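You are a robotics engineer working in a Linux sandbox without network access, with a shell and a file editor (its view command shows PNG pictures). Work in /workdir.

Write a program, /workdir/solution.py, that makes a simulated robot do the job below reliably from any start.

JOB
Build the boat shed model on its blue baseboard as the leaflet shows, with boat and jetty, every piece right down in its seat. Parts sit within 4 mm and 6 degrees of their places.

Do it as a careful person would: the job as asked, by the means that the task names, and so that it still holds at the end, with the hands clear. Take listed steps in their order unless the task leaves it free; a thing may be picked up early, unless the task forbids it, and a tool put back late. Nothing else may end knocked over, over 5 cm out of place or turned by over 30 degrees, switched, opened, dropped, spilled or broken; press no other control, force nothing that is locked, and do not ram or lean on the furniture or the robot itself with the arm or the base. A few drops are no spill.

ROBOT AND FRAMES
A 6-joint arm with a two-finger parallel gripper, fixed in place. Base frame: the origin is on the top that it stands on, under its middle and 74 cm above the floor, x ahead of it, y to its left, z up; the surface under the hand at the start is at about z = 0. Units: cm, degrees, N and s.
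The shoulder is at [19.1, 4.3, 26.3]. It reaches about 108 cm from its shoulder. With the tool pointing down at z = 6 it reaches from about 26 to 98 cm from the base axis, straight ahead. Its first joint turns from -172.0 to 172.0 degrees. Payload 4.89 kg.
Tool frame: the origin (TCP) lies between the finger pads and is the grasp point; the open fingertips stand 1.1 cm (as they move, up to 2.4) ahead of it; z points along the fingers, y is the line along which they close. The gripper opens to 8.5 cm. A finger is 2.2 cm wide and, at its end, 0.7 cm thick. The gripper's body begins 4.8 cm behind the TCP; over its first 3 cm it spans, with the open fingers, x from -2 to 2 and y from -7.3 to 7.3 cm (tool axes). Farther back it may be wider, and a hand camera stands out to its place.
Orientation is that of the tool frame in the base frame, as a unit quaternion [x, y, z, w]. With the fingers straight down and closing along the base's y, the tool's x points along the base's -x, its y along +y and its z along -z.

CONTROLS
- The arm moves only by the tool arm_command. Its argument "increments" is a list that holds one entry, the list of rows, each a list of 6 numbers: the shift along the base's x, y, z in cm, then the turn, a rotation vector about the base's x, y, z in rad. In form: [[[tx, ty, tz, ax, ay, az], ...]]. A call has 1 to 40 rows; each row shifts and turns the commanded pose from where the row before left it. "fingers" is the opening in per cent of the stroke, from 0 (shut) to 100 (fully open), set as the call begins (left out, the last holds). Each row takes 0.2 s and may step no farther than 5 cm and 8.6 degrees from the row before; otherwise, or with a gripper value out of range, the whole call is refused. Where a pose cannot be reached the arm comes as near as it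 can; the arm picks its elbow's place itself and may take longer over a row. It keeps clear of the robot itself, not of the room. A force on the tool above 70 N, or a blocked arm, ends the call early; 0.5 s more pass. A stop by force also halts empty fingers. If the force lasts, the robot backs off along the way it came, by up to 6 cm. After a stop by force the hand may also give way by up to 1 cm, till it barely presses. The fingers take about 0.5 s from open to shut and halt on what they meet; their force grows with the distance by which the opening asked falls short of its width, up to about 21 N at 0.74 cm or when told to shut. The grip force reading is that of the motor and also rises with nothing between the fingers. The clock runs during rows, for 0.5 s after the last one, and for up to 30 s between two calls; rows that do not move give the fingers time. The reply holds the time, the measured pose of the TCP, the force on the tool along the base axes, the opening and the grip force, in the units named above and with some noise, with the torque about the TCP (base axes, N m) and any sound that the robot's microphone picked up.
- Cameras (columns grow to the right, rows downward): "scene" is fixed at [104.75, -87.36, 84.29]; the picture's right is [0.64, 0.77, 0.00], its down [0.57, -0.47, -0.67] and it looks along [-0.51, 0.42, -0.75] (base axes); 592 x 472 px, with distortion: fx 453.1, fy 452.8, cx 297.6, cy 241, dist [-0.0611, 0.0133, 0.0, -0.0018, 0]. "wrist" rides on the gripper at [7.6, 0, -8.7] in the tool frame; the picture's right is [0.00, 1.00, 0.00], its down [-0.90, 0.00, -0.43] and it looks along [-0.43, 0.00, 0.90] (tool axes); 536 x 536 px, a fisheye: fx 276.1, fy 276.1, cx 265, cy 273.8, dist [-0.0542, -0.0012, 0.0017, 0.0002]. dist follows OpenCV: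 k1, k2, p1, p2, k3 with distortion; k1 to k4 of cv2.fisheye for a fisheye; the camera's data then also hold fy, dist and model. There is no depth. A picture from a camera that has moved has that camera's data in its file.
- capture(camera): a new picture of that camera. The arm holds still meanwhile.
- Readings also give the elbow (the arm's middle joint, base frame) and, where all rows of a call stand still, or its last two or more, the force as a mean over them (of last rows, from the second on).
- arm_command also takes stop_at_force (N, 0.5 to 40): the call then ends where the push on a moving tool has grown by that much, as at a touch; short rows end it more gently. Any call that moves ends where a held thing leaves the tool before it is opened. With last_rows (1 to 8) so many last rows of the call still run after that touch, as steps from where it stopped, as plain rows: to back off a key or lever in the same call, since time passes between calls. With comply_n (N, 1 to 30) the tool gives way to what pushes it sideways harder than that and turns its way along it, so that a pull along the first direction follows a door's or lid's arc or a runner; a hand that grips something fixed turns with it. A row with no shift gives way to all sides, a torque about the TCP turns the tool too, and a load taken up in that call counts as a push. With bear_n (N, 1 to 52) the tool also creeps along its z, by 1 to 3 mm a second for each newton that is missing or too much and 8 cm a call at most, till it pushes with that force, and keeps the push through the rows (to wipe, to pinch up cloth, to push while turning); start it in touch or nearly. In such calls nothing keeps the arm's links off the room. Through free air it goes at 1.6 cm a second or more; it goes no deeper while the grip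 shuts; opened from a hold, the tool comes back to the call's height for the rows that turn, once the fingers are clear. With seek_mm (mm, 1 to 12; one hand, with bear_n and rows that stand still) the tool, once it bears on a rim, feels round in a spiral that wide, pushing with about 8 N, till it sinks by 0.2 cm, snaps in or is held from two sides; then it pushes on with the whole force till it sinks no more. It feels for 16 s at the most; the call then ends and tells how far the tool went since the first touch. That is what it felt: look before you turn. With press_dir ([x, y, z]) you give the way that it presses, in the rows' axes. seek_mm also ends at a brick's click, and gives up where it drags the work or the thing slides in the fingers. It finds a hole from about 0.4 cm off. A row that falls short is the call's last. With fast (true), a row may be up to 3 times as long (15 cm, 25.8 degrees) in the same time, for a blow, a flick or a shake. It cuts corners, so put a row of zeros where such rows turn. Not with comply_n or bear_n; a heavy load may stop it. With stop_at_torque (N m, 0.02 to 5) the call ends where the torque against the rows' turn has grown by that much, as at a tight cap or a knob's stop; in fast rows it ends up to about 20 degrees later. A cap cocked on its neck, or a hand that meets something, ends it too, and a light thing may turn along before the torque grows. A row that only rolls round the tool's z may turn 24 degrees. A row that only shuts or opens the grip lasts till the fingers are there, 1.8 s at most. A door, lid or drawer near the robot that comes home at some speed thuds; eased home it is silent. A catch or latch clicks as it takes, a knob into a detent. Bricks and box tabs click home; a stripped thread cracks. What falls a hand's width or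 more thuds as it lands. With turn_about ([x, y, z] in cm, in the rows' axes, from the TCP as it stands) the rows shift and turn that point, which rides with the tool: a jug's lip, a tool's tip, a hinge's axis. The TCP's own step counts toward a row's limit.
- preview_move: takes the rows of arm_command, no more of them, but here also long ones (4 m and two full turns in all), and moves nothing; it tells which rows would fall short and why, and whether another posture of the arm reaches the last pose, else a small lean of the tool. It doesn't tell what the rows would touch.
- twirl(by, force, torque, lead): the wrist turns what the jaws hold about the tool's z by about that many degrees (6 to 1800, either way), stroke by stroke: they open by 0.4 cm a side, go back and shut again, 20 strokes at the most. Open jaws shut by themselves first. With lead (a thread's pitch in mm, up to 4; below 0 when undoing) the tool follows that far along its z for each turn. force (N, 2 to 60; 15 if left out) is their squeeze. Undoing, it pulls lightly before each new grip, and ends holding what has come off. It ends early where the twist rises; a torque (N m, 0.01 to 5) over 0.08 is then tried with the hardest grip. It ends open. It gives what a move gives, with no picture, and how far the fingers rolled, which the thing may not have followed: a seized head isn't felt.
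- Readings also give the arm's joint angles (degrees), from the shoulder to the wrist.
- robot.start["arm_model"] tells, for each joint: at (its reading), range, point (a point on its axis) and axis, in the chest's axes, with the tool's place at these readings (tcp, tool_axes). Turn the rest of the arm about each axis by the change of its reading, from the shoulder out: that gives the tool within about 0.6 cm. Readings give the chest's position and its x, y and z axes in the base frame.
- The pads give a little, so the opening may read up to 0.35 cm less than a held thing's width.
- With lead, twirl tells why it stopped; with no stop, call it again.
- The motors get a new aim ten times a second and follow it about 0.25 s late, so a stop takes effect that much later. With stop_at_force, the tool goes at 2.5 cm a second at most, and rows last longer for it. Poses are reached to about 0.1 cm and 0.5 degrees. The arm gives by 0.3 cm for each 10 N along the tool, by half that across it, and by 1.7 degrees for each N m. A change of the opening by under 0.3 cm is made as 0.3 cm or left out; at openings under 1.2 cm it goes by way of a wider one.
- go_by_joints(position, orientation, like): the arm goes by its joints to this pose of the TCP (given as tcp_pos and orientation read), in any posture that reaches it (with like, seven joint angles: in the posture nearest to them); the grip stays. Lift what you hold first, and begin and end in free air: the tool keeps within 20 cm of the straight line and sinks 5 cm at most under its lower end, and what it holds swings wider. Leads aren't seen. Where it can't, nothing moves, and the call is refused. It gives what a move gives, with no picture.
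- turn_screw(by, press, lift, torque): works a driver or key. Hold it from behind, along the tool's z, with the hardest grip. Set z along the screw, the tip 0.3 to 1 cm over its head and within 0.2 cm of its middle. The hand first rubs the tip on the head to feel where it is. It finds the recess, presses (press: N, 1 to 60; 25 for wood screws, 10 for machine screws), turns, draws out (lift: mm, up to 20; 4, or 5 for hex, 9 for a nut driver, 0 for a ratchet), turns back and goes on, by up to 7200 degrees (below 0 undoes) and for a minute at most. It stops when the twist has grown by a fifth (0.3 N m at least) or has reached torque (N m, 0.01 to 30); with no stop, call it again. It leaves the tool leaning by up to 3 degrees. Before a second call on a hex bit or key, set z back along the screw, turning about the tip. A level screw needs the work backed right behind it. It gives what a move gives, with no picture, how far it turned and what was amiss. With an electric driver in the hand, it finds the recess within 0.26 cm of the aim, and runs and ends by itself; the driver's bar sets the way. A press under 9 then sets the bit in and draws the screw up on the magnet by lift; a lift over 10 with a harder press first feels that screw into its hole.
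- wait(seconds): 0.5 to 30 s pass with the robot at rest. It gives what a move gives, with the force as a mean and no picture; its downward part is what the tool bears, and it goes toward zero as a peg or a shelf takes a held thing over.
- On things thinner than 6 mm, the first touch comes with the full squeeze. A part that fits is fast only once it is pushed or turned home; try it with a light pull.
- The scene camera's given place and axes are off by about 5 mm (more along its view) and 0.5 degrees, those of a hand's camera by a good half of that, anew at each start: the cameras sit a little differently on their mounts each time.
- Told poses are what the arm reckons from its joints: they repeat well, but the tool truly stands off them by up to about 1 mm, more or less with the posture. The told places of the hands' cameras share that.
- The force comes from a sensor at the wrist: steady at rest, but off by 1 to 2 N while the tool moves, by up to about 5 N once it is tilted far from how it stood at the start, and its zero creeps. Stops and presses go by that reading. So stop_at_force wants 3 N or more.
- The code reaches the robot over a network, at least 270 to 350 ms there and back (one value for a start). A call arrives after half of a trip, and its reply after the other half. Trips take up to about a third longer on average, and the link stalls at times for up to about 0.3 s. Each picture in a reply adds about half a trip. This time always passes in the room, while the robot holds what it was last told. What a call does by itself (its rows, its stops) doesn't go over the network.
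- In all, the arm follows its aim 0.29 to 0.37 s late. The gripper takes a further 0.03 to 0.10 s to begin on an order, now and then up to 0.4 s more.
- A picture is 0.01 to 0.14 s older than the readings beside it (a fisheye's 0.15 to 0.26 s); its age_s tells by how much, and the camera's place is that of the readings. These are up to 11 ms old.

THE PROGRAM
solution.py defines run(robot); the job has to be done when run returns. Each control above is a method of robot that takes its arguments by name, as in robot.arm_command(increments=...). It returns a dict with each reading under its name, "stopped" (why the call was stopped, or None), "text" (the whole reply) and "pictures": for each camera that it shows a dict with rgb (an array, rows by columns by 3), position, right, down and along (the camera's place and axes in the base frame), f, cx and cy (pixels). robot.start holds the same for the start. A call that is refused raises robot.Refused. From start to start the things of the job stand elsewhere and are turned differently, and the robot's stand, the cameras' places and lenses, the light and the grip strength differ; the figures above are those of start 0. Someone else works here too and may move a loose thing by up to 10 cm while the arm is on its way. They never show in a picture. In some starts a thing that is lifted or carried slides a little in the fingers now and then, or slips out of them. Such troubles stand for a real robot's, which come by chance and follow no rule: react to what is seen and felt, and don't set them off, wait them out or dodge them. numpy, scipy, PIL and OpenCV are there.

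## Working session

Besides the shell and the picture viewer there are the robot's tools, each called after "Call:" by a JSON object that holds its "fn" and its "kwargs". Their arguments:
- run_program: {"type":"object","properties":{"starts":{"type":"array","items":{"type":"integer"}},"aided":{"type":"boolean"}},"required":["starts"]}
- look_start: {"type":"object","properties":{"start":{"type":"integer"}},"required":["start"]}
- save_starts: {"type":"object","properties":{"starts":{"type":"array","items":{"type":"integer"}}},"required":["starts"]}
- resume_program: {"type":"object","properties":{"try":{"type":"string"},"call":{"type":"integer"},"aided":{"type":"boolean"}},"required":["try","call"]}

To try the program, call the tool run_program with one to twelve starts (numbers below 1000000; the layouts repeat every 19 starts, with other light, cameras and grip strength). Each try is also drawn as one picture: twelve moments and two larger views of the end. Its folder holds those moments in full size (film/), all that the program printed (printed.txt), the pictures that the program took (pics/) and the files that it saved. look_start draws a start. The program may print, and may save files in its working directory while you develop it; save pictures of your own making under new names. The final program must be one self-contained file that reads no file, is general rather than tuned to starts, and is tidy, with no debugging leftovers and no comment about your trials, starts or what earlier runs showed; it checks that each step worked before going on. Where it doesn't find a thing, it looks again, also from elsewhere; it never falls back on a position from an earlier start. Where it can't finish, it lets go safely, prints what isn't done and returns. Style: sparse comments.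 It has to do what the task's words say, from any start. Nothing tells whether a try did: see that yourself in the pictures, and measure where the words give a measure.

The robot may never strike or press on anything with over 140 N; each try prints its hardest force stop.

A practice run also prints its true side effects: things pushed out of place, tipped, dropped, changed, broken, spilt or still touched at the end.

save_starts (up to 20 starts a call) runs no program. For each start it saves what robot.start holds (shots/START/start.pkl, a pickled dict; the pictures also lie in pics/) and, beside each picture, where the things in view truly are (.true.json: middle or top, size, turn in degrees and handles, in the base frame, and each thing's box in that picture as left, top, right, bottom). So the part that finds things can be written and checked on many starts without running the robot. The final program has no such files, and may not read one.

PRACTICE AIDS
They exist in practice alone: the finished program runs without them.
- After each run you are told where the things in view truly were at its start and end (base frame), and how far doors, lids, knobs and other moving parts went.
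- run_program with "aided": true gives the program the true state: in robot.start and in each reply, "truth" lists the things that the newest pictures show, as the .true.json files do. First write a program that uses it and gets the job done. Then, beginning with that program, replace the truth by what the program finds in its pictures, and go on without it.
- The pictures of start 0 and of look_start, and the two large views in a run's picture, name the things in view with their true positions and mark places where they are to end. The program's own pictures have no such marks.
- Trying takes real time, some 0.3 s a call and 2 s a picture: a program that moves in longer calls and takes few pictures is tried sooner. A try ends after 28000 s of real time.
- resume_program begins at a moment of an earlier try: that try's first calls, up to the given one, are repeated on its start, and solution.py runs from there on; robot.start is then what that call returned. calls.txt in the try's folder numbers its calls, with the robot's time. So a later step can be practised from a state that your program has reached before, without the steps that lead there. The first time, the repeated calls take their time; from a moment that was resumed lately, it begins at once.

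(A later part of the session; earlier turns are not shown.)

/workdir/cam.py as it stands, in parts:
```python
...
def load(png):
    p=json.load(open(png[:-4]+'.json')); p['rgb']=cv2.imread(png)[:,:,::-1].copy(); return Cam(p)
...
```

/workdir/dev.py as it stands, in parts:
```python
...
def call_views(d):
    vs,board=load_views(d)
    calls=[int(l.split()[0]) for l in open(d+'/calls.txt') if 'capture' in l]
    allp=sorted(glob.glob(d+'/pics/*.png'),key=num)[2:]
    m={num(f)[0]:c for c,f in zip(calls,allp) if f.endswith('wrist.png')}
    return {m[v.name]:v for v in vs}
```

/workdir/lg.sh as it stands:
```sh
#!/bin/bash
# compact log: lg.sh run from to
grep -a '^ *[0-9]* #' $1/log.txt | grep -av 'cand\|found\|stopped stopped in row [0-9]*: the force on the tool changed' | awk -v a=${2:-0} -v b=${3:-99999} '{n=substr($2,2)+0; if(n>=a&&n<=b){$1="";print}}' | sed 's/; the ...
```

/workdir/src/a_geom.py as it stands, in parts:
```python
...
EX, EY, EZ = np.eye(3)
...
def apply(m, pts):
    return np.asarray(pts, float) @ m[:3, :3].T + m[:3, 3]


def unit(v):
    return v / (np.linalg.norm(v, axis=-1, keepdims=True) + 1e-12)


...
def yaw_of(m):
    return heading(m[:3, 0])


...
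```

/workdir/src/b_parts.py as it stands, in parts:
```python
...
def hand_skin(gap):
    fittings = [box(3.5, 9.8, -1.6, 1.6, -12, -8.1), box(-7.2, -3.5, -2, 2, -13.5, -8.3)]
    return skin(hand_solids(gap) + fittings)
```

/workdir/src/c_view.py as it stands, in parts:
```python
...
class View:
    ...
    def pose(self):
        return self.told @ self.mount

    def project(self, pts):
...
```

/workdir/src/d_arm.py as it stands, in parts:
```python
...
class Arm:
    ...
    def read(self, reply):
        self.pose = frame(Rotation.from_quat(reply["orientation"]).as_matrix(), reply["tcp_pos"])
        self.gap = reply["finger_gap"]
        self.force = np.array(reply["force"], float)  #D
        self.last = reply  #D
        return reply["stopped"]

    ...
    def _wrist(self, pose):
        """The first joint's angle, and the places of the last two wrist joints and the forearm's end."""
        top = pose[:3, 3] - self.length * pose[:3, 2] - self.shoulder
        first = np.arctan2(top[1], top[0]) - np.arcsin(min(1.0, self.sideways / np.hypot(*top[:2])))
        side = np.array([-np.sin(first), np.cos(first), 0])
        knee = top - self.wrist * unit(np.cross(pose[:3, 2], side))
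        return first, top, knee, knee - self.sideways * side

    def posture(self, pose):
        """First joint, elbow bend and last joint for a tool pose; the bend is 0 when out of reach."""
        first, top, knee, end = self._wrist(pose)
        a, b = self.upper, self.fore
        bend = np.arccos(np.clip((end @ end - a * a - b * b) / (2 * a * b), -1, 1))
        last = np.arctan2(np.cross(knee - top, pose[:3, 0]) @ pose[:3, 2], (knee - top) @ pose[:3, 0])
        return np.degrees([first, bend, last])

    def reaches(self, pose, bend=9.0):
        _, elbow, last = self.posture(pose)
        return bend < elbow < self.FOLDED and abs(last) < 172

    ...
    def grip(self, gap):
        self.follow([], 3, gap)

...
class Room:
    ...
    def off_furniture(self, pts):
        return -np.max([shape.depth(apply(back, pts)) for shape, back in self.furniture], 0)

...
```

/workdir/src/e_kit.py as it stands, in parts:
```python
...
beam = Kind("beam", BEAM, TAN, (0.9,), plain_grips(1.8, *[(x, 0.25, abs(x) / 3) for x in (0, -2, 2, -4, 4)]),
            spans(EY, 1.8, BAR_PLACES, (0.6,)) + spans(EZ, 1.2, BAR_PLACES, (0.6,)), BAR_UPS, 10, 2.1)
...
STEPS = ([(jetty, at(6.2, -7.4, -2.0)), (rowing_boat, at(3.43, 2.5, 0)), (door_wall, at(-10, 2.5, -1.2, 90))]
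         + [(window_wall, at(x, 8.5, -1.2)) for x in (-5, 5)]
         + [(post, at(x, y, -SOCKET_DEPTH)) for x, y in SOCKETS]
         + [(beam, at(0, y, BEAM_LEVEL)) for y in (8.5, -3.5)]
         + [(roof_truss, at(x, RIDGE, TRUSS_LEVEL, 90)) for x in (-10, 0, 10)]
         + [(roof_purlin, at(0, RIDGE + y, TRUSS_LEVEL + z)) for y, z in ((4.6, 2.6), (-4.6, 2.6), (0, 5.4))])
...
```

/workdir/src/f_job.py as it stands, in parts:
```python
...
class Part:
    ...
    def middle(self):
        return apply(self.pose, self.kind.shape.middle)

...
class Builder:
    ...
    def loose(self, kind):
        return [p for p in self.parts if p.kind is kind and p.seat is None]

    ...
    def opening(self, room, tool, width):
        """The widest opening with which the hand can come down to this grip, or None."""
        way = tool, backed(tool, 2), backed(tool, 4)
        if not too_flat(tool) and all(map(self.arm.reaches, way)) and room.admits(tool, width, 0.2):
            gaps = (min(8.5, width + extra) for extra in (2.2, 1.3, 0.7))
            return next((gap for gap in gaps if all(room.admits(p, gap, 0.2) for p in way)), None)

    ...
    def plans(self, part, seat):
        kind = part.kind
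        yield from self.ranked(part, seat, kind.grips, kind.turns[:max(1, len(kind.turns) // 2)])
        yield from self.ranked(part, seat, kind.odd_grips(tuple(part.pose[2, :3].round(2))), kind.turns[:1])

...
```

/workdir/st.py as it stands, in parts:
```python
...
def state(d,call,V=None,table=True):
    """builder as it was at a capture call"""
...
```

View /workdir/runs/035_start126/film.png

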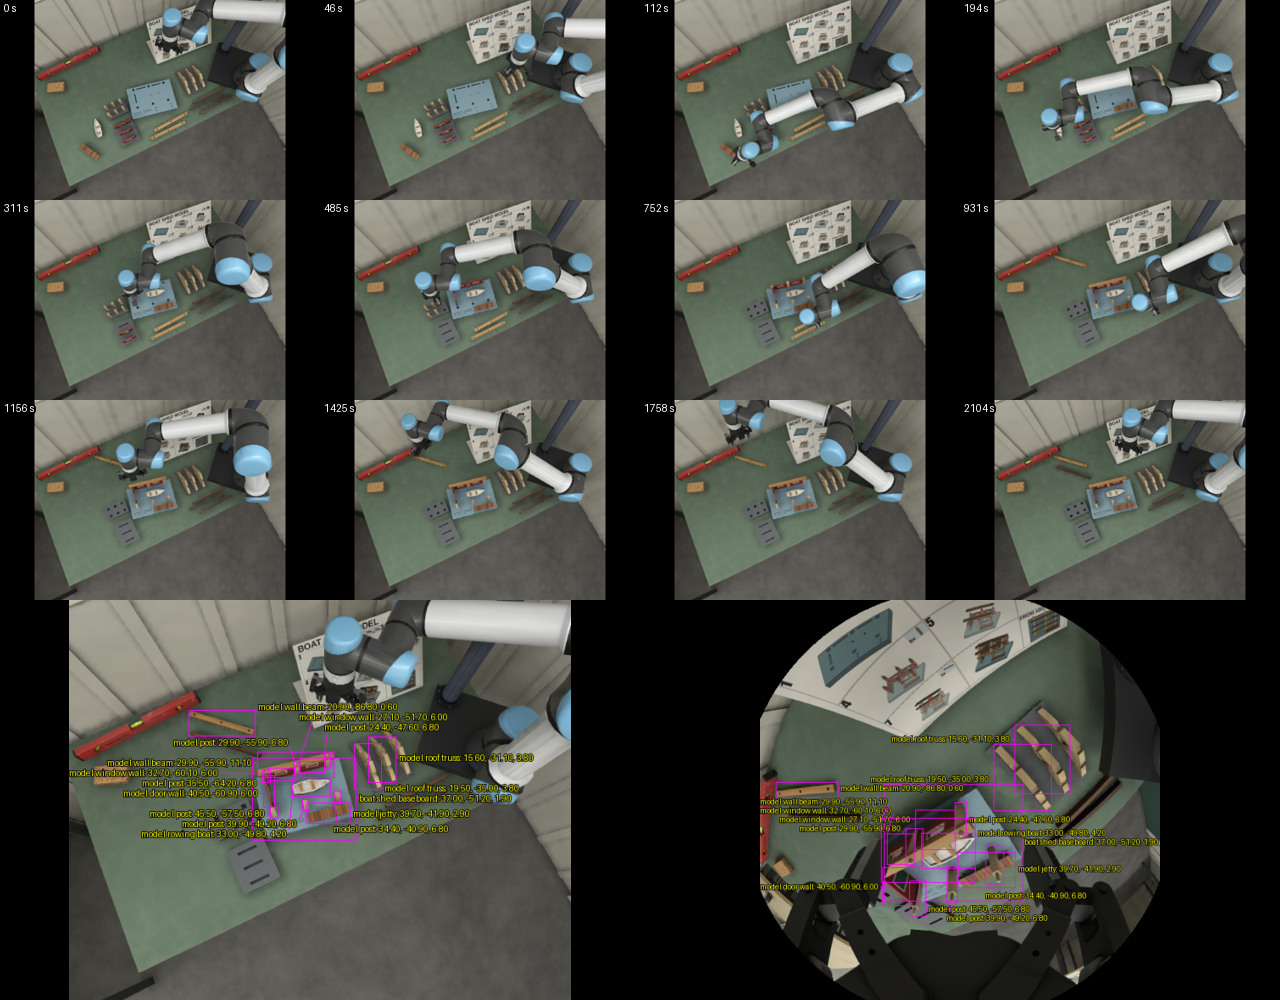

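```bash
cd /workdir; cat src/e_kit.py
```

```text
# ---------------------------------------------------------------- kinds of parts, their grips and the leaflet's steps
# A colour is a range of each of the three channels of View.tint; colours can be added up.

BLUE = (-0.08, 0.02), (0.16, 0.28), (0.0, 0.75)
PINE = (0.24, 0.33), (-0.26, -0.08), (-0.8, 0.6)
TAN = (0.32, 0.43), (-0.45, -0.14), (-1.2, 0.6)
RED = (0.6, 1.3), (-0.15, 0.12), (-2.3, -0.1)
WHITE = (0.12, 0.2), (0.0, 0.14), (0.1, 1.1)
TEAK = (0.37, 0.62), (-0.3, 0.0), (-1.2, 0.35)
BARE_TEAK = (0.31, 0.38), (-0.08, 0.07), (-0.8, 0.1)
WALNUT = (0.26, 0.48), (-0.25, 0.06), (-2.1, 0.1)
GREEN = (-0.04, 0.04), (-0.05, 0.06), (-0.6, 0.4)
GROUND = (-0.08, 0.06), (-0.06, 0.28), (-0.7, 0.75)
BOARD_MARKS = [(BLUE, np.array([(0, 0, 3)] + [(x, y, 3) for x in (-13.5, -7, 7, 13.5) for y in (-9.3, -5, 0, 5, 9.3)]))]
LEAFLET_MARKS = [(WHITE, np.array([(0.5, y, 1.2) for y in (0, -19, -12, -6, 6, 12, 19)])),
                 (GREEN, np.array([(-2, y, 0) for y in range(-24, 25, 6)] + [(2, -24, 0), (2, 24, 0)]))]


class Grip:
    """A tool pose in a part's frame. A firm grip is good for seating the part, any other only for carrying it."""

    def __init__(self, tool, span, cost, firm=False):
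        self.tool, self.cost, self.firm = tool, cost, firm
        self.axis, self.centre, self.width = span


def top_grip(centre, past, width, cost, flip, pitch=0.0, roll=0.0, skew=0.0, firm=True):
    tool = at(*centre) @ turned(EX, roll) @ turned(EY, pitch) @ upright((0, 0, 0), flip + skew)
    cost += abs(pitch) / 15 + abs(roll) / 3 + abs(skew) / 2
    grip = Grip(backed(tool, tip_ahead(width) - past), (EY, centre, width), cost, firm and not (roll or skew))
    grip.desc = (centre, flip, pitch, roll, skew)  #D
    return grip


def plain_grips(width, *places):
    return [top_grip((x, 0, z), 0, width, cost + (0.4 if x * (90 - flip) < 0 else 0), flip, pitch)
            for x, z, cost in places for flip in (0, 180) for pitch in (0, -12, 12)]


def boat_grips():
    for x, flip, pitch, roll, skew in itertools.product(
            (-0.9, -2.2, 0.3, -3.4), (0, 180), range(-40, 41, 5), (0, -6, 6, -12, 12), (0, -8, 8)):
        low = 0.5 + 1.1 * np.sin(np.radians(abs(pitch))) + 2.2 * np.sin(np.radians(abs(roll)))
        past = (1.7 - low) / np.cos(np.radians(pitch))
        yield top_grip((x, 0, 1.7), past, 3.8, abs(x + 0.9) / 3, flip, pitch, roll, skew, x > -3 and abs(pitch) <= 15)


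def jetty_grips():
    places = (0, -1.8, 1.8, -3.6, 3.6, -5.2, 5.2, -6.2, 6.2)
    for x, flip, pitch, roll, skew in itertools.product(
            places, (0, 180), range(-48, 49, 6), range(-45, 46, 5), (0, -8, 8)):
        past = 1.0 + min(0.6, 1.4 * np.sin(np.radians(abs(roll))))
        yield top_grip((x, 0, 3.4), past, 3.2, abs(x) / 3, flip, pitch, roll, skew, abs(x) < 2 and abs(pitch) <= 15)


def end_grips(bar):
    """Grips from which most of a bar stands out ahead of the hand."""
    for inset, pitch in itertools.product((2.2, 4.5), (0, 25, 45)):
        centre = inset - bar.hi[0], 0, 0.3 + 1.1 * np.sin(np.radians(pitch))
        yield top_grip(centre, 0, bar.size[1], 0, 0, -pitch, firm=False)


def spread_out(pts, most):
    chosen = [pts[np.linalg.norm(pts[:, :2], axis=1).argmin()]]
    away = np.linalg.norm(pts - chosen[0], axis=1)
    while len(chosen) < most and away.max() > 0.8:
        chosen.append(pts[away.argmax()])
        away = np.minimum(away, np.linalg.norm(pts - chosen[-1], axis=1))
    return np.array(chosen)


class Kind:
    """A kind of part.

    levels: heights at which it is sought by colour; foot, rack: how it is stored.
    grips: ways to take it upright; spans: (axis, centre, width) of faces to take it by in any stance.
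    ups: its axes that point upward in a stance, grouped by how many new grips it takes to right it from there.
    keys: points that guide it into its seat; entry: how deep it goes in; probes: shifts to try where it does not.
    """

    def __init__(self, name, shape, colour, levels, grips, spans, ups, keys, entry, foot=0.0, rack=None, period=180,
                 probes=((0.14, 0), (0, 0.14))):
        self.name, self.shape, self.colour = name, shape, colour
        shape.colour = None if shape is BOAT else colour
        self.grips, self.spans = sorted(grips, key=lambda g: g.cost), spans
        self.keys, self.entry = np.array([(-keys, 0, 0), (keys, 0, 0)], float), entry
        self.foot, self.period, self.probes = foot, period, probes
        self.turns, self.flip = [at(yaw=yaw) for yaw in range(0, 360, period)], about(shape.middle, turned(EX, 180))
        self.rack = rack and Shape([box(-rack[0], rack[0], -rack[1], rack[1], -foot, rack[2] - foot)], creases=False)
        self.inside, self.core = self._filled(levels, 24), self._filled(np.arange(0.25, shape.hi[2], 0.25), 60)
        self.stances = [(rank, self._standing(up)) for rank, group in enumerate([[EZ]] + ups) for up in group]

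    def _filled(self, levels, most):
        xy = grid_over((np.floor(self.shape.lo[:2]), self.shape.hi[:2]), 0.25).reshape(-1, 2)
        pts = np.c_[np.tile(xy, (len(levels), 1)), np.repeat(levels, len(xy))]
        return spread_out(pts[self.shape.depth(pts) > 0.19], most)

    def _standing(self, up):
        turn = swing(up, EZ)
        return shifted(turn, -np.r_[apply(turn, self.shape.middle)[:2], apply(turn, self.shape.corners)[:, 2].min()])

    def distance(self, a, b):
        return np.linalg.norm(apply(a, self.keys) - apply(b, self.keys), axis=1).max()

    def stance(self, up):
        return max(self.stances, key=lambda stance: stance[1][2, :3] @ up)

    def lookalikes(self):
        """Turns that leave the rough outline much as it is, without those that leave the part just as it is."""
        length, found = np.eye(3)[self.shape.size.argmax()], []
        for rot, roll in itertools.product(Rotation.create_group("O").as_matrix(), (0, 30, 60)):
            turn = about(self.core.mean(0), turned(length, roll) @ frame(rot))
            if ((self.shape.depth(apply(turn, self.core)) > -0.45).mean() > 0.75
                    and all(apart(turn @ same, other)[1] > 5 for same in self.turns for other in found)):
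                found.append(turn)
        return found

    @functools.lru_cache(maxsize=8)
    def odd_grips(self, up):
        """Grips for the part with this direction upward; the cheapest let the hand set it down nearest to upright."""
        up, grips = unit(np.array(up)), []
        for span, pitch, flip in itertools.product(self.spans, (0, -15, 15, -30, 30, -45, 45), (0, 180)):
            axis, centre, width = span
            if abs(axis @ up) > 0.8:
                continue
            top = unit(up - axis * (axis @ up))
            aim = frame(np.c_[np.cross(axis, top), axis, top]) @ turned(EY, pitch) @ upright((0, 0, 0), flip)
            rank, stance = next(((r, s) for r, s in self.stances if not too_flat(s @ aim)), (9, None))
            if rank > self.stance(up)[0]:
                continue
            corner = -1.1 * np.clip(3 * top @ aim[:3, 0], -1, 1)
            hand, tip = hand_skin(min(8.5, width + 0.7)), tip_ahead(width)
            pad = grid_over(((-1.05, tip - 3.5), (1.1, tip)), 0.1).reshape(-1, 2)
            for depth in (0.9, 0.65, 0.45, 0.3, 0.15, 0.05, -0.25, -0.5):
                tool = at(*(centre - top * depth)) @ aim @ at(-corner, 0, -tip)
                away = unit(stance[2, :3] - axis * (axis @ stance[2, :3]))
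                tool = shifted(tool, away * max(0, 0.3 - apply(stance @ tool, hand_skin(width))[:, 2].min()))
                area = 0.01 * min((self.shape.depth(apply(tool, np.insert(pad, 1, y, 1))) > 0).sum()
                                  for y in (0.1 - width / 2, width / 2 - 0.1))
                if area > 0.1 and all(self.shape.depth(apply(backed(tool, d), hand)).max() < -0.1 for d in (0, 2)):
                    lever = np.linalg.norm(centre - self.core.mean(0))
                    grips.append(Grip(tool, span, 20 + 8 * rank + 0.6 / area + lever / 8))
                    grips[-1].desc = (axis, centre, pitch, flip, depth, round(area, 2), rank)  #D
        return sorted(grips, key=lambda g: g.cost)


def spans(axis, width, xs, zs):
    return [(axis, np.array([x, 0, z]), width) for x in xs for z in zs]


def wall_kind(name, shape):
    corners = np.array([-1, 1]) * (shape.hi[0] - 0.45)
    return Kind(name, shape, RED, (2.6, 8.0), plain_grips(0.6, (0, 6.0, 0), (-1.5, 6.0, 1), (1.5, 6.0, 1)),
                spans(EY, 0.6, (-2.8, 0, 2.8), (7.4,)) + spans(EZ, 7.2, corners, (4.8,)), [[EX, -EX], [EY, -EY]],
                3, 1.2, 0.5, (6.5, 2.8, 1.5))


SOCKET_DEPTH = 2.0
BEAM_LEVEL = 9.5 - SOCKET_DEPTH
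TRUSS_LEVEL = BEAM_LEVEL + 1.2
RIDGE = 2.5
BAR_UPS = [[EX, -EX], [EY, -EY, -EZ]]
BAR_PLACES = (-7.5, -5, -2.5, 2.5, 5, 7.5)

jetty = Kind("jetty", JETTY, TEAK + BARE_TEAK, (3.5,), jetty_grips(),
             spans(EY, 3.2, (-3, 0, 3), (3.4,)) + spans(EZ, 1.0, (-2, 0, 2), (3.3,)), BAR_UPS, 5, 2.0)
rowing_boat = Kind("boat", BOAT, WHITE, (2.0,), boat_grips(),
                   spans(EY, 3.7, (-2.2, -1, 0), (1.2,)) + spans(EZ, 2.3, (-2.2, 0), (1.15,)),
                   [[EX], [EY, -EY, -EZ]], 2.5, 0.7, period=360)
door_wall, window_wall = wall_kind("door wall", DOOR_WALL), wall_kind("window wall", WINDOW_WALL)
post = Kind("post", POST, PINE, (2.6, 4.6, 6.6, 9.1), plain_grips(1.4, (0, 7.2, 0), (0, 8.5, 1)),
            [span for axis in (EX, EY) for span in spans(axis, 1.4, (0,), (1.5, 3.2, 4.9, 6.6, 8.3))],
            [[EX, -EX, EY, -EY]], 0.7, SOCKET_DEPTH, 0.4, (2.8, 2.8, 1.8), period=90)
beam = Kind("beam", BEAM, TAN, (0.9,), plain_grips(1.8, *[(x, 0.25, abs(x) / 3) for x in (0, -2, 2, -4, 4)]),
            spans(EY, 1.8, BAR_PLACES, (0.6,)) + spans(EZ, 1.2, BAR_PLACES, (0.6,)), BAR_UPS, 10, 2.1)
roof_truss = Kind("truss", TRUSS, PINE, (0.9, 2.4, 3.9, 5.4),
                  plain_grips(1.4, (0, 3.4, 0), (0, 4.2, 0.3), (0, 4.9, 1.2), (-2.3, 3.6, 1.5), (2.3, 3.6, 1.5)),
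                  spans(EY, 1.4, (-5.5, 0, 5.5), (0.9, 2.2)) + spans(EX, 7.9, (0,), (4.05, 4.2, 4.35)), [[EY, -EY]],
                  6, 0.9, 0.4, (9.8, 3.0, 0.8))
roof_purlin = Kind("purlin", PURLIN, WALNUT, (1.5,),
                   plain_grips(1.2, *[(x, 0.35, abs(x) / 3) for x in (-2.6, 2.6, -4, 4, -5.5, 5.5, -7, 7)]),
                   spans(EY, 1.2, BAR_PLACES, (0.95,)) + spans(EZ, 1.9, BAR_PLACES, (0.95,)), BAR_UPS, 10, 1.8,
                   probes=((0, 0.08), (0.14, 0)))
BOAT_MARKS = [(TAN, np.array([(x, y, 1.9) for x in (-3.4, 0.5) for y in (-0.8, 0, 0.8)])),
              (GROUND, np.array([(x, y, 0) for x in (-5, 0, 5) for y in (-4.5, 4.5)]))]

# Seats in the baseboard's frame, in the leaflet's order.
STEPS = ([(jetty, at(6.2, -7.4, -2.0)), (rowing_boat, at(3.43, 2.5, 0)), (door_wall, at(-10, 2.5, -1.2, 90))]
         + [(window_wall, at(x, 8.5, -1.2)) for x in (-5, 5)]
         + [(post, at(x, y, -SOCKET_DEPTH)) for x, y in SOCKETS]
         + [(beam, at(0, y, BEAM_LEVEL)) for y in (8.5, -3.5)]
         + [(roof_truss, at(x, RIDGE, TRUSS_LEVEL, 90)) for x in (-10, 0, 10)]
         + [(roof_purlin, at(0, RIDGE + y, TRUSS_LEVEL + z)) for y, z in ((4.6, 2.6), (-4.6, 2.6), (0, 5.4))])
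KINDS = [roof_truss, beam, roof_purlin, door_wall, window_wall, post, jetty, rowing_boat]
```

```bash
cd /workdir; ./lg.sh runs/035_start126 0 400 200 | grep -v "truth" | grep -i "found beam\|staged\|places\|TROUBLE\|plan beam\|cand beam\|forgot" | cut -c1-230 | head -40; echo; ./lg.sh runs/035_start126 470 830 170 | grep -i "found beam\|staged\|TROUBLE\|rake\|plan" | cut -c1-190
```

```text
 #47 places [(np.float64(0.0), 0), (np.float64(0.8), 0), (np.float64(0.9), 0), (np.float64(0.8), 0), (np.float64(0.6), 0), (np.float64(0.4), 0), (np.float64(0.2), 0), (np.float64(0.9), 0), (np.float64
 #52 staged [-0.00 0.06 0.06 | yaw -0.3 tilt -0.3 -0.1] [20.88 -63.25 -0.10 | yaw 90.0 tilt 0.0 0.0] stopped in row 18: the force on the tool changed by as much as was asked
 #87 places [(np.float64(0.5), 0), (np.float64(0.8), 0), (np.float64(0.8), 0), (np.float64(0.7), 0), (np.float64(0.6), 0), (np.float64(0.0), 0), (np.float64(0.2), 0), (np.float64(0.4), 0), (np.float64
 #92 staged [0.01 0.00 0.02 | yaw -0.3 tilt -0.1 -0.2] [24.38 -68.25 0.00 | yaw -90.0 tilt 0.0 0.0] stopped in row 18: the force on the tool changed by as much as was asked
 #315 plan beam (array([0., 1., 0.]), array([2.5, 0. , 0.6]), -15, 0, 0.15, np.float64(1.1), 0) 3.10 False
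 #325 places [(np.float64(0.2), 0), (np.float64(0.8), 0), (np.float64(1.5), 0), (np.float64(0.1), 0), (np.float64(0.3), 0), (np.float64(0.8), 0), (np.float64(0.7), 0), (np.float64(0.1), 0), (np.float6
 #330 staged [-0.02 0.00 -0.09 | yaw 0.4 tilt -0.1 0.2] [27.88 -82.25 0.00 | yaw 90.0 tilt 0.0 0.0] stopped in row 19: the force on the tool changed by as much as was asked
 #333 plan beam (array([0., 1., 0.]), array([-2.5, 0. , 0.6]), 0, 0, 0.15, np.float64(1.54), 0) 4.00 False
 #343 places [(np.float64(1.5), 0)]
 #348 staged [0.05 -0.01 -0.05 | yaw 0.1 tilt -0.2 0.1] [15.38 -65.75 0.00 | yaw -120.0 tilt 0.0 0.0] stopped in row 20: the force on the tool changed by as much as was asked
 #351 plan beam ((-2, 0, 0.25), 180, 0, 0.0, 0.0) 4.00 True
 #375 plan beam ((0, 0, 0.25), 0, 0, 0.0, 0.0) 4.00 True
 #381 TROUBLE the beam is not where it was

 #494 plan purlin ((np.float64(-10.3), 0, np.float64(0.7648800879147695)), 0, -25, 0.0, 0.0) 3.40 False
 #504 rake [28.27 -95.90 0.50 | yaw -140.3 tilt 0.1 0.1] [24.91 -86.48 0.50 | yaw -140.3 tilt 0.1 0.1] 10
 #515 staged [0.00 -0.05 0.20 | yaw -0.2 tilt -0.1 0.0] [26.65 -16.67 0.00 | yaw 133.7 tilt 0.0 0.0] stopped in row 16: the force on the tool changed by as much as was as
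 #517 TROUBLE the beam had to be pushed nearer
 #535 plan purlin ((np.float64(-10.3), 0, np.float64(0.7648800879147695)), 0, -25, 0.0, 0.0) 3.40 False
 #545 rake [28.30 -95.92 0.47 | yaw -140.3 tilt 0.0 0.0] [24.93 -86.50 0.47 | yaw -140.3 tilt 0.0 0.0] 10
 #556 staged [-0.01 -0.08 0.14 | yaw -0.1 tilt 0.0 0.2] [26.68 -16.73 0.00 | yaw 133.5 tilt 0.0 0.0] stopped in row 16: the force on the tool changed by as much as was as
 #558 TROUBLE the beam had to be pushed nearer
 #576 plan purlin ((np.float64(-10.3), 0, np.float64(0.7648800879147695)), 0, -25, 0.0, 0.0) 3.40 False
 #586 rake [28.28 -95.92 0.49 | yaw -140.3 tilt -0.1 -0.1] [24.92 -86.50 0.49 | yaw -140.3 tilt -0.1 -0.1] 10
 #597 staged [-0.03 -0.11 0.15 | yaw -0.4 tilt -0.1 0.1] [26.81 -16.72 0.00 | yaw 133.3 tilt 0.0 0.0] stopped in row 17: the force on the tool changed by as much as was a
 #599 TROUBLE the beam had to be pushed nearer
 #630 plan purlin ((np.float64(-10.3), 0, np.float64(0.7648800879147695)), 0, -25, 0.0, 0.0) 3.40 False
 #640 rake [28.28 -95.91 0.52 | yaw -140.3 tilt -0.0 -0.0] [24.92 -86.49 0.52 | yaw -140.3 tilt -0.0 -0.0] 10
 #642 TROUBLE the purlin slipped out of the fingers
 #673 plan purlin ((np.float64(-8.0), 0, np.float64(0.7648800879147695)), 0, -25, 0.0, 0.0) 3.40 False
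 #683 rake [28.21 -95.95 0.50 | yaw -140.3 tilt 0.0 0.0] [24.85 -86.54 0.50 | yaw -140.3 tilt 0.0 0.0] 10
 #692 staged [-0.10 0.19 0.52 | yaw 0.3 tilt -0.5 0.0] [26.32 -10.39 0.00 | yaw 137.7 tilt 0.0 0.0] stopped in row 12: the force on the tool changed by as much as was ask
 #694 TROUBLE the beam had to be pushed nearer
 #712 plan purlin ((np.float64(-8.0), 0, np.float64(0.3)), 0, 0, 0.0, 0.0) 3.40 False
 #722 rake [28.51 -96.88 1.13 | yaw -148.2 tilt -10.5 11.0] [26.49 -87.09 1.13 | yaw -148.2 tilt -10.5 11.0] 10
 #732 TROUBLE the hand was held up on its way
 #738 staged [0.06 -0.01 0.16 | yaw -0.1 tilt 0.1 0.1] [27.88 -82.25 0.00 | yaw 90.0 tilt 0.0 0.0] stopped in row 15: the force on the tool changed by as much as was aske
 #756 TROUBLE the beam is not where it was
 #772 TROUBLE the beam lies where the hand cannot take it
 #789 TROUBLE the beam lies where the hand cannot take it
 #818 TROUBLE the beam lies where the hand cannot take it
```

```bash
cd /workdir; cat src/d_arm.py
```

```text
# ---------------------------------------------------------------- the arm

def upright(pos, yaw):
    """Tool pose with the fingers straight down and the camera's side toward the given heading."""
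    return frame(spin(EZ * np.radians(yaw)) @ np.diag([1.0, -1.0, -1.0]), pos)


def leaning(pos, toward, lean, yaw):
    """The same, with the fingertips swung toward a level direction."""
    return frame(spin(np.cross(toward, EZ) * np.radians(lean)) @ upright(pos, yaw)[:3, :3], pos)


def backed(tool, by):
    return tool @ at(z=-by)


def too_flat(tool):
    return tool[2, 2] > -0.52


class Arm:
    FOLDED = 162.0
    GIRTH = np.repeat([4.7, 5.2, 6.35, 6.35], 8)

    def __init__(self, robot):
        self.robot = robot
        self.mount = np.eye(4)
        model = robot.start["arm_model"]
        pts, side = np.array(model["point"]), np.array(model["axis"][1])
        flat = pts - np.outer(pts @ side, side)
        self.shoulder = pts[0] + robot.start["chest position"]
        self.upper, self.fore = np.linalg.norm(flat[3] - flat[1]), np.linalg.norm(flat[4] - flat[3])
        self.sideways = (pts[5] - pts[0]) @ side
        self.wrist = abs((pts[6] - pts[5]) @ np.array(model["axis"][5]))
        self.length = (np.array(model["tcp"]) - pts[5]) @ np.array(model["axis"][6])
        self.read(robot.start)
        self.aim = self.pose

    def read(self, reply):
        self.pose = frame(Rotation.from_quat(reply["orientation"]).as_matrix(), reply["tcp_pos"])
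        self.gap = reply["finger_gap"]
        self.force = np.array(reply["force"], float)  #D
        self.last = reply  #D
        return reply["stopped"]

    def outward(self, pos):
        return unit((pos - self.shoulder) * (1, 1, 0))

    def _wrist(self, pose):
        """The first joint's angle, and the places of the last two wrist joints and the forearm's end."""
        top = pose[:3, 3] - self.length * pose[:3, 2] - self.shoulder
        first = np.arctan2(top[1], top[0]) - np.arcsin(min(1.0, self.sideways / np.hypot(*top[:2])))
        side = np.array([-np.sin(first), np.cos(first), 0])
        knee = top - self.wrist * unit(np.cross(pose[:3, 2], side))
        return first, top, knee, knee - self.sideways * side

    def posture(self, pose):
        """First joint, elbow bend and last joint for a tool pose; the bend is 0 when out of reach."""
        first, top, knee, end = self._wrist(pose)
        a, b = self.upper, self.fore
        bend = np.arccos(np.clip((end @ end - a * a - b * b) / (2 * a * b), -1, 1))
        last = np.arctan2(np.cross(knee - top, pose[:3, 0]) @ pose[:3, 2], (knee - top) @ pose[:3, 0])
        return np.degrees([first, bend, last])

    def reaches(self, pose, bend=9.0):
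        _, elbow, last = self.posture(pose)
        return bend < elbow < self.FOLDED and abs(last) < 172

    def drawn_in(self, pose, bend=9.0):
        out = self.outward(pose[:3, 3])
        for _ in range(300):
            elbow = self.posture(pose)[1]
            if bend < elbow < self.FOLDED:
                break
            pose = shifted(pose, out * (0.2 if elbow > 90 else -0.2))
        return pose

    def links(self, pose):
        """Points along the axes of the wrist's housings and the near end of the forearm; GIRTH holds their radii."""
        _, top, knee, end = self._wrist(pose)
        bones = ((top + 8 * pose[:3, 2], top), (top, knee - 2 * unit(top - knee)),
                 (knee, end - 2 * unit(knee - end)), (end, 0.75 * end))
        return self.shoulder + np.vstack([np.linspace(a, b, 8) for a, b in bones])

    def _split(self, pose):
        """The tool's lean as a rotation vector, its heading unwrapped for the last joint, and that joint's angle."""
        axis = np.cross(-EZ, pose[:3, 2])
        lean = unit(axis) * np.arctan2(np.linalg.norm(axis), -pose[2, 2])
        first, _, last = self.posture(pose)
        rough = first + 180 - last
        return lean, rough + wrap(heading(spin(-lean) @ pose[:3, 0]) - rough), last

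    def path(self, here, goal, step=3.6, turn=7.0):
        """Poses along a straight line, bent where the elbow or the last joint would pass its range."""
        (lean0, yaw0, last0), (lean1, yaw1, last1) = self._split(here), self._split(goal)
        angle = np.hypot(yaw1 - yaw0, np.degrees(np.linalg.norm(lean1 - lean0))) * 1.1
        n = int(max(1, np.ceil(apart(here, goal)[0] / step), np.ceil(angle / turn)))
        poses = []
        for s in np.arange(1, n + 1) / n:
            rot = spin(lean0 + s * (lean1 - lean0)) @ upright((0, 0, 0), yaw0 + s * (yaw1 - yaw0))[:3, :3]
            pose = self.drawn_in(frame(rot, here[:3, 3] + s * (goal[:3, 3] - here[:3, 3])), 7)
            rough = last0 + s * (last1 - last0)
            last = rough + wrap(self.posture(pose)[2] - rough)
            poses.append(pose @ at(yaw=np.clip(last, -173.5, 173.5) - last))
        return poses

    def allows(self, poses):
        """Whether the arm can run through the poses without meeting the robot itself."""
        poses = [self.pose] + poses[::-(len(poses) // 40 + 1)][::-1]
        rows = [np.r_[b[:3, 3] - a[:3, 3], rotvec(b @ inv(a))].tolist() for a, b in zip(poses, poses[1:])]
        text = self.robot.preview_move(increments=[rows])["text"]
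        if "every row is in reach" not in text: log('preview', text[:200])  #D
        return "every row is in reach" in text

    def follow(self, poses, rest=2, gap=None, **options):
        """Runs through the poses and keeps track of the commanded one, which the arm meets to about a millimetre."""
        if gap is not None:
            options["fingers"] = float(np.clip(gap / 8.5 * 100, 0, 100))
        poses = poses + (poses or [self.aim])[-1:] * rest
        while poses:
            start, rows = self.aim, []
            while poses and len(rows) < 40:
                row = np.r_[poses[0][:3, 3] - self.aim[:3, 3], rotvec(poses[0] @ inv(self.aim))]
                parts = int(max(np.linalg.norm(row[:3]) / 4.9, np.linalg.norm(row[3:]) / 0.147)) + 1
                row = np.r_[(row[:3] / parts).round(2), (row[3:] / parts).round(3)]
                self.aim = frame(spin(row[3:]) @ self.aim[:3, :3], self.aim[:3, 3] + row[:3])
                rows.append(row.tolist())
                poses = poses[parts == 1:]
            stopped = self.read(self.robot.arm_command(increments=[rows], **options))
            if stopped:
                way = unit(self.aim[:3, 3] - start[:3, 3])
                self.aim = shifted(self.aim, way * (way @ (self.pose - self.aim)[:3, 3]))
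            far, turn = apart(self.aim, self.pose)
            if (stopped or not poses) and (far > 0.4 or turn > 2):
                log('aim reset', far, turn)  #D
                self.aim = self.pose
                stopped = stopped or "fell short"
            if stopped:
                log('stopped', stopped, self.force)  #D
                return stopped

    def go(self, goal, step=3.6, **options):
        return self.follow(self.path(self.pose, goal, step), **options)

    def slide(self, shift, step, rest=1, **options):
        """A straight shift without any turn."""
        n = max(1, int(np.ceil(np.linalg.norm(shift) / step - 1e-6)))
        return self.follow([shifted(self.aim, shift * (k + 1) / n) for k in range(n)], rest, **options)

    def trim(self, goal, keys, within):
        """Comes to the goal anew, from different sides, until points that ride with the tool are near enough."""
        want = apply(goal, keys)
        self.go(goal, 0.5)
        for k in range(8):
            have = apply(self.pose, keys)
            miss = want - have - EZ * (want - have)[:, 2].mean()
            if np.linalg.norm(miss, axis=1).max() < within + 0.006 * k:
                break
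            turn = rotvec(swing(unit(have[1] - have[0]), unit(want[1] - want[0])))
            goal = shifted(about(want.mean(0), frame(spin(turn / 2))) @ goal, miss.mean(0) / 2)
            self.follow([shifted(goal, apply(at(yaw=137 * k), (0.12, 0, 0.2))), goal])

    def grip(self, gap):
        self.follow([], 3, gap)

    def look(self):
        pic = self.robot.capture(camera="wrist")["pictures"]["wrist"]
        return View(pic, self.mount, [(hand_shape(round(self.gap, 1)), self.pose)])

    def look_scene(self):
        return View(self.robot.capture(camera="scene")["pictures"]["scene"])


class Room:
    """How high things stand at each place, for keeping the hand and what it holds clear of them."""
    CELL = 0.2

    def __init__(self, arm, bodies, furniture):
        self.arm = arm
        self.furniture = [(shape, inv(pose)) for shape, pose in furniture]
        self.origin = arm.shoulder[:2] - 120
        self.map = np.zeros((1200, 1200), np.uint8)
        self.widened = {}
        self.things = cKDTree(np.vstack([-EZ] + [apply(pose, shape.skin) for shape, pose in bodies]))
        solids = [apply(pose, s) for shape, pose in bodies for s in shape.solids]
        for solid in sorted(solids, key=lambda s: s[:, 2].max()):
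            outline = cv2.convexHull(np.rint((solid[:, :2] - self.origin) / self.CELL * 8).astype(np.int32))
            cv2.fillConvexPoly(self.map, outline, int(np.clip(solid[:, 2].max() * 10 + 0.5, 0, 255)), shift=3)

    def height(self, pts, margin=0.0):
        n = int(round(margin / self.CELL))
        if n not in self.widened:
            self.widened[n] = cv2.dilate(self.map, cv2.getStructuringElement(cv2.MORPH_ELLIPSE, (2 * n + 1,) * 2))
        cells = np.rint((pts[:, :2] - self.origin) / self.CELL).astype(int).clip(0, len(self.map) - 1)
        return self.widened[n][cells[:, 1], cells[:, 0]] / 10

    def off_furniture(self, pts):
        return -np.max([shape.depth(apply(back, pts)) for shape, back in self.furniture], 0)

    def clears(self, pts, margin, above=None):
        if (pts[:, 2] - self.height(pts, margin)).min() < (margin if above is None else above):
            return False
        on_column = (np.linalg.norm(pts[:, :2] - self.arm.shoulder[:2], axis=1) < 12) & (pts[:, 2] > 7)
        return not on_column.any() and self.off_furniture(pts).min() > margin + 0.3

    def admits(self, tool, gap, margin, load=None, above=None):
        links = self.arm.links(tool)
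        off_things = self.things.query(links, distance_upper_bound=7)[0]
        if (np.min([links[:, 2], off_things, self.off_furniture(links) - 1 - margin], 0) < self.arm.GIRTH).any():
            return False
        if load is not None and not self.clears(apply(tool, load), margin, above):
            return False
        return self.clears(apply(tool, hand_skin(round(gap, 1))), margin, above)

    def routes(self, goal, gap, load=None):
        """Lists of poses that lead up, across and down to the goal, the roomiest and most direct first."""
        arm, start = self.arm, self.arm.pose
        still = np.zeros(3)
        sidesteps = [(still, still)]
        for far, turn in itertools.product((6, 12), (0, 30, -30, 180)):
            leave, enter = (apply(at(z=1.5, yaw=turn), arm.outward(p[:3, 3]) * far) for p in (start, goal))
            sidesteps += [(leave, still), (still, enter), (leave, enter)]
        for margin, (leave, enter) in itertools.product((1.6, 0.6), sidesteps):
            here, there = shifted(start, leave), shifted(goal, enter)
            lead, tail = arm.path(start, here, 2)[1:], arm.path(there, goal, 2)[1:]
            if not all(self.admits(p, gap, 0.4, load) for p in lead + tail[:-1]):
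                continue
            for z in max(start[2, 3], goal[2, 3]) + np.arange(0, 30, 2.0):
                top, over = (arm.drawn_in(raised(p, z)) for p in (here, there))
                across = arm.path(top, over)
                if all(self.admits(p, gap, margin, load) for p in across[:-1]):
                    up, down = arm.path(here, top, 2.5), arm.path(over, there, 2.5)
                    if all(self.admits(p, gap, 0.0, load) for p in up + down):
                        yield lead + up + across + down + tail
                        break
                    if z > 30:
                        break


class Table:
    """The table top's extent and back edge, its bare stretches and some spots there for setting a part down."""
    CELL = 0.5

    def __init__(self, views, area, hub):
        grid = grid_over(area, self.CELL)
        self.origin = area[0]
        self.space = ndimage.distance_transform_edt(colour_maps(views, GREEN, grid, [0])[0] > 0.25) * self.CELL
        merit = np.minimum(self.space, 9) - 0.2 * np.abs(np.linalg.norm(grid - hub[:2], axis=2) - 65)
        self.spots = []
        for _ in range(18):
            self.spots.append(grid.reshape(-1, 2)[merit.argmax()])
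            merit[np.linalg.norm(grid - self.spots[-1], axis=2) < 6] = -np.inf
        patches, self.middle = ndimage.label(self.space > 1)[0], np.mean(area, 0)
        self.extents = self._extents(grid[patches == 1 + np.bincount(patches.ravel())[1:].argmax()])
        opposite = self.extents.reshape(2, 180)
        across = opposite.sum(0).argmin()
        self.back = at(*self.middle, 0, across + 180 * opposite[:, across].argmax()) @ at(opposite[:, across].max())

    def _extents(self, pts):
        """How far the points reach from the middle in each whole degree's direction."""
        angles = np.radians(np.arange(360))
        return ((pts[:, :2] - self.middle) @ np.array([np.cos(angles), np.sin(angles)])).max(0)

    def holds(self, pts):
        return (self._extents(pts) < self.extents).all()

    def bare(self, pts):
        cells = (pts[:, 1::-1] - self.origin[::-1]) / self.CELL
        return ndimage.map_coordinates(self.space, cells.T, order=0) > 1.5
```

```bash
cd /workdir; cat st.py; cat exp/e9.py; sed -n 1,87p src/b_parts.py | grep -n -i "partition\|leaflet\|stand" ; cat build.sh
```

```text
from t32 import *
import dev
def state(d,call,V=None,table=True):
    """builder as it was at a capture call"""
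    r=R(); r.start=pickle.load(open('shots/0/start.pkl','rb')); b=Builder(r); b.arm.allows=lambda p:True
    V=V or call_views(d); v=V[call]; hold,b.board,parts,racks=v.more
    b.arm.pose=b.arm.aim=v.tool; b.arm.mount=v.mount
    for name,pose,step,seat,held in parts:
        p=Part(NAMES[name],pose); p.step,p.seat=step,seat; b.parts.append(p)
        if held: b.held,b.hold,b.gripped=p,hold,hold
    ks=[k for k in KINDS if k.rack for _ in range(sum(s is k for s,_ in STEPS))]
    b.racks=[(k.rack,m) for k,m in zip(ks,racks)]
    cs=sorted(V)
    if table:
        vs=[V[c] for c in cs[5:12]]; area=around(V[cs[6]].more[1][:3,3],62)
        b.table=Table(vs,area,b.arm.shoulder); b.furniture.append((PARTITION,b.table.back)); b.find_leaflet(vs,area)
    return b,V


import pickle,traceback
def near(a,p,r=4): return [t for t in a.robot.truth or [] if p.kind.name.replace('purlin','roof beam') in t['name'] and np.linalg.norm(t['centre']-p.middle)<r]
_run=run; _init=Builder.__init__; _B=[]; _L=[]
def init(b,robot):
    _init(b,robot); _B.append(b); a=b.arm; look=a.look
    def look2():
        v=look(); _L.append((a.pose,a.gap,b.hold if b.held else None,b.board,[(p.kind.name,p.pose,p.step,p.seat,p is b.held) for p in b.parts],[m for _,m in b.racks]))
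        if b.held and robot.truth:
            b.bodies()
            for t in near(a,b.held)[:1]: log('  truth-est',(t['centre']-b.held.middle)@a.pose[:3,:3],'tilt',t['tilt'],tilt_of(b.held.pose))
        return v
    a.look=look2
Builder.__init__=init
_log=log
def log(*a):
    _log(*a)
    if a[0]=='TROUBLE': print('#%d'%_calls[0],a[1])
def run(robot):
    try: _run(Counted(robot))
    except Exception as e: print('CRASH',repr(e)); log(traceback.format_exc())
    b=_B[0]; pickle.dump((_L,b.arm.mount,b.board),open('log.pkl','wb'))
56:STAND = Shape([box(-15.5, 15.3, -22, 22, 7, 10)], creases=False)
57:PARTITION = Shape([box(0, 50, -200, 200, 0, 200)], creases=False)
58:LEAFLET = Shape([slab([(0, 0), (0, 0.3), (15, 26.3), (15, 0)], 1, -21, 21)], creases=False,
#!/bin/bash
# ./build.sh [exp files] : dev build with logging ; ./build.sh final : stripped build
cd /workdir
if [ "$1" = final ]; then cat src/*.py | grep -v '#D$' > solution.py; else cat src/*.py exp/dbg.py $@ > solution.py; fi
python3 -m py_compile solution.py
```

View /workdir/runs/035_start126/film/11_2104s.png

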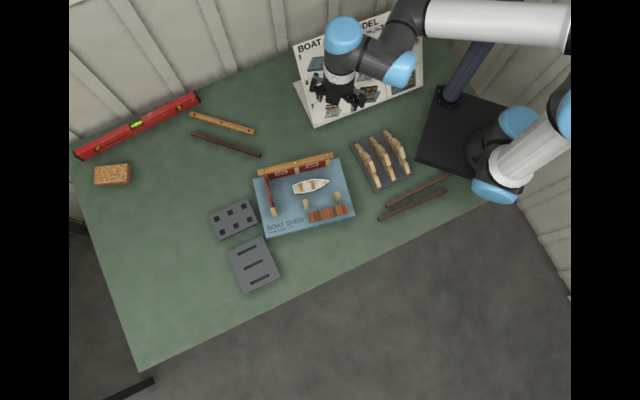

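```bash
cd /workdir; ./build.sh exp/e9.py; cat t32.py | head -20; cat > t80.py <<'E'
from st import *
V=call_views('runs/035_start126')
print([c for c in sorted(V) if 375<c<410])
b,V=state('runs/035_start126',398,V)
p=b.loose(beam)[0]; print(p.pose.round(2))
print('back',b.table.back.round(2), yaw_of(b.table.back))
room=b.room(p)
print('off', room.off_furniture(apply(p.pose,beam.keys)), room.off_furniture(p.middle[None]))
for g in beam.grips[:12]:
    tool=p.pose@g.tool
    links=b.arm.links(tool)
    print(g.desc, b.arm.posture(tool).round(), b.arm.reaches(tool), (room.off_furniture(links)-b.arm.GIRTH).min().round(1), room.off_furniture(apply(tool,hand_skin(4.0))).min().round(1), b.opening(room,tool,1.8))
seat=STEPS[12][1]
print([ (pl.cost,pl.grip.desc) for pl in itertools.islice(b.plans(p,seat),5)])
E
OMP_NUM_THREADS=1 python3 t80.py
```

```text
from dev import *
import time,re
NAMES={k.name:k for k in KINDS}
class R: pass
def offline(d):
    r=R(); r.start=pickle.load(open('shots/0/start.pkl','rb')); b=Builder(r); b.arm.allows=lambda p:True
    V=call_views(d); cs=sorted(V); b.board=pickle.load(open(d+'/log.pkl','rb'))[0][6][3]
    return b,V,cs
if __name__=='__main__':
  _log=log
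  def log(*a):
    if a[0]=='  cand': cands.append(a)
    if a[0]=='found': cands[-1]=cands[-1]+('F',)
  import dev; dev.log=log
  for r in sys.argv[1:]:
    b,V,cs=offline('runs/'+r); it=iter(cs[5:]); cands=[]
    b.look_from=lambda *a: V[next(it)]
    t=time.time()
    try: b.survey(False)
    except StopIteration: pass
[378, 381, 385, 388, 391, 394, 398, 402, 405]
leaflet pos [ -1.9   -40.712   0.023] yaw -137.63 tilt [ 0.02 -0.02] 0.96 232
[[ -0.03  -1.    -0.02  20.76]
 [  1.    -0.03  -0.   -86.81]
 [  0.    -0.02   1.    -0.08]
 [  0.     0.     0.     1.  ]]
back [[ -0.71   0.71   0.     0.13]
 [ -0.71  -0.71   0.   -88.  ]
 [  0.     0.     1.     0.  ]
 [  0.     0.     0.     1.  ]] -135.0
off [ 8.544 20.773] [15.423]
((0, 0, 0.25), 0, 0, 0.0, 0.0) [-89.  39.  -1.] True -2.4 8.8 None
((0, 0, 0.25), 180, 0, 0.0, 0.0) [-89.  39. 179.] False -2.4 7.3 None
((-2, 0, 0.25), 180, 0, 0.0, 0.0) [-89.  30. 179.] False -1.8 6.0 None
((2, 0, 0.25), 0, 0, 0.0, 0.0) [-89.  47.  -1.] True -2.2 10.2 None
((0, 0, 0.25), 0, -12, 0.0, 0.0) [-89.   0.  -1.] False -1.4 6.7 None
((0, 0, 0.25), 0, 12, 0.0, 0.0) [-89.  57.  -1.] True -2.5 10.5 None
((0, 0, 0.25), 180, -12, 0.0, 0.0) [-89.   0. 179.] False -1.4 5.5 None
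((0, 0, 0.25), 180, 12, 0.0, 0.0) [-89.  57. 179.] False -2.5 9.0 None
((-2, 0, 0.25), 0, 0, 0.0, 0.0) [-89.  30.  -1.] True -1.8 7.4 None
((2, 0, 0.25), 180, 0, 0.0, 0.0) [-89.  47. 179.] False -2.2 8.7 None
((-4, 0, 0.25), 180, 0, 0.0, 0.0) [-89.  15. 179.] False -2.5 4.6 None
((4, 0, 0.25), 0, 0, 0.0, 0.0) [-89.  53.  -1.] True -2.0 11.6 None
[]
```

```bash
cd /workdir; cp -r src src_bak9; python3 - <<'E'
import re
s=open('src/d_arm.py').read()
old='''        _, top, knee, end = self._wrist(pose)
        bones = ((top + 8 * pose[:3, 2], top), (top, knee - 2 * unit(top - knee)),
                 (knee, end - 2 * unit(knee - end)), (end, 0.75 * end))
'''
new='''        _, top, knee, end = self._wrist(pose)
        reach, out = np.linalg.norm(end), unit(end)
        along = min(self.upper, (reach ** 2 + self.upper ** 2 - self.fore ** 2) / (2 * reach))
        elbow = out * along + unit(EZ - out * out[2]) * np.sqrt(max(0, self.upper ** 2 - along ** 2))
        bones = ((top + 8 * pose[:3, 2], top), (top, knee - 2 * unit(top - knee)),
                 (knee, end - 2 * unit(knee - end)), (end, (end + elbow) / 2))
'''
assert old in s
open('src/d_arm.py','w').write(s.replace(old,new))
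E
./build.sh exp/e9.py; cat >> t80.py <<'E'
st=pickle.load(open('shots/0/start.pkl','rb'))
print(st['elbow'], b.arm.upper, b.arm.fore, b.arm.sideways, b.arm.wrist, b.arm.length)
a=Arm(type('R',(),{'start':st})()); L=a.links(a.pose); print(L[24], 2*L[31]-L[24])
print(np.round(st['arm_model']['point'],1))
E
OMP_NUM_THREADS=1 python3 t80.py | tail -28; grep -rn "GIRTH\|girth" --include=*.py . | grep -v "^./runs\|src_bak\|solution" | head
```

```text
 [  0.     0.     0.     1.  ]]
back [[ -0.71   0.71   0.     0.13]
 [ -0.71  -0.71   0.   -88.  ]
 [  0.     0.     1.     0.  ]
 [  0.     0.     0.     1.  ]] -135.0
off [ 8.544 20.773] [15.423]
((0, 0, 0.25), 0, 0, 0.0, 0.0) [-89.  39.  -1.] True -0.7 8.8 None
((0, 0, 0.25), 180, 0, 0.0, 0.0) [-89.  39. 179.] False -0.7 7.3 None
((-2, 0, 0.25), 180, 0, 0.0, 0.0) [-89.  30. 179.] False -1.3 6.0 None
((2, 0, 0.25), 0, 0, 0.0, 0.0) [-89.  47.  -1.] True -1.5 10.2 None
((0, 0, 0.25), 0, -12, 0.0, 0.0) [-89.   0.  -1.] False -1.5 6.7 None
((0, 0, 0.25), 0, 12, 0.0, 0.0) [-89.  57.  -1.] True -2.3 10.5 None
((0, 0, 0.25), 180, -12, 0.0, 0.0) [-89.   0. 179.] False -1.5 5.5 None
((0, 0, 0.25), 180, 12, 0.0, 0.0) [-89.  57. 179.] False -2.3 9.0 None
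((-2, 0, 0.25), 0, 0, 0.0, 0.0) [-89.  30.  -1.] True -1.3 7.4 None
((2, 0, 0.25), 180, 0, 0.0, 0.0) [-89.  47. 179.] False -1.5 8.7 None
((-4, 0, 0.25), 180, 0, 0.0, 0.0) [-89.  15. 179.] False -2.0 4.6 None
((4, 0, 0.25), 0, 0, 0.0, 0.0) [-89.  53.  -1.] True -1.4 11.6 None
[]
[7.49, -2.29, 68.69] 42.50282067942389 39.19223129580446 13.405031999999999 9.996219999999994 24.202461999999997
[ 18.596 -38.645  59.223] [ 6.803 -2.491 68.702]
[[  6.    0.    0. ]
 [ 19.1   4.3   0. ]
 [ 19.1   4.3   0. ]
 [  7.5  -2.3  42.4]
 [ 19.3 -38.4  32.9]
 [ 31.4 -34.5  32.9]
 [ 34.4 -44.   22.9]]
./src/d_arm.py:25:    GIRTH = np.repeat([4.7, 5.2, 6.35, 6.35], 8)
./src/d_arm.py:81:        """Points along the axes of the wrist's housings and the near end of the forearm; GIRTH holds their radii."""
./src/d_arm.py:214:        if (np.min([links[:, 2], off_things, self.off_furniture(links) - 1 - margin], 0) < self.arm.GIRTH).any():
./t80.py:12:    print(g.desc, b.arm.posture(tool).round(), b.arm.reaches(tool), (room.off_furniture(links)-b.arm.GIRTH).min().round(1), room.off_furniture(apply(tool,hand_skin(4.0))).min().round(1), b.opening(room,tool,1.8))
```

```bash
cd /workdir; cat > t81.py <<'E'
from st import *
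import glob
ims=[]
for n in sorted(int(x.split('/')[1]) for x in glob.glob('shots/*/start.pkl'))[:3]:
    st=pickle.load(open(f'shots/{n}/start.pkl','rb'))
    a=Arm(type('R',(),{'start':st})()); L=a.links(a.pose)
    pic=st['pictures']['scene']; v=View(pic); im=cv2.resize(np.ascontiguousarray(pic['rgb'][...,::-1]),None,fx=2,fy=2,interpolation=cv2.INTER_CUBIC)
    for p,g in list(zip(L,a.GIRTH))[::2]+[(L[31],6.35)]:
        uv=v.project(p[None])[0]; d=(p-pic['position'])@np.array(pic['along'])
        cv2.circle(im,tuple(np.int32(uv*2)),int(2*g*pic['f']/d),(0,0,255),1)
    ims.append(im); print(n,pic['position'])
cv2.imwrite('tmp/o.png',cv2.resize(np.hstack(ims),None,fx=0.55,fy=0.55,interpolation=cv2.INTER_AREA))
E
OMP_NUM_THREADS=1 python3 t81.py
```

```text
0 [104.75 -87.36  84.29]
1 [ 76.23 -32.99 108.02]
2 [ 55.95 -50.93 111.59]
```

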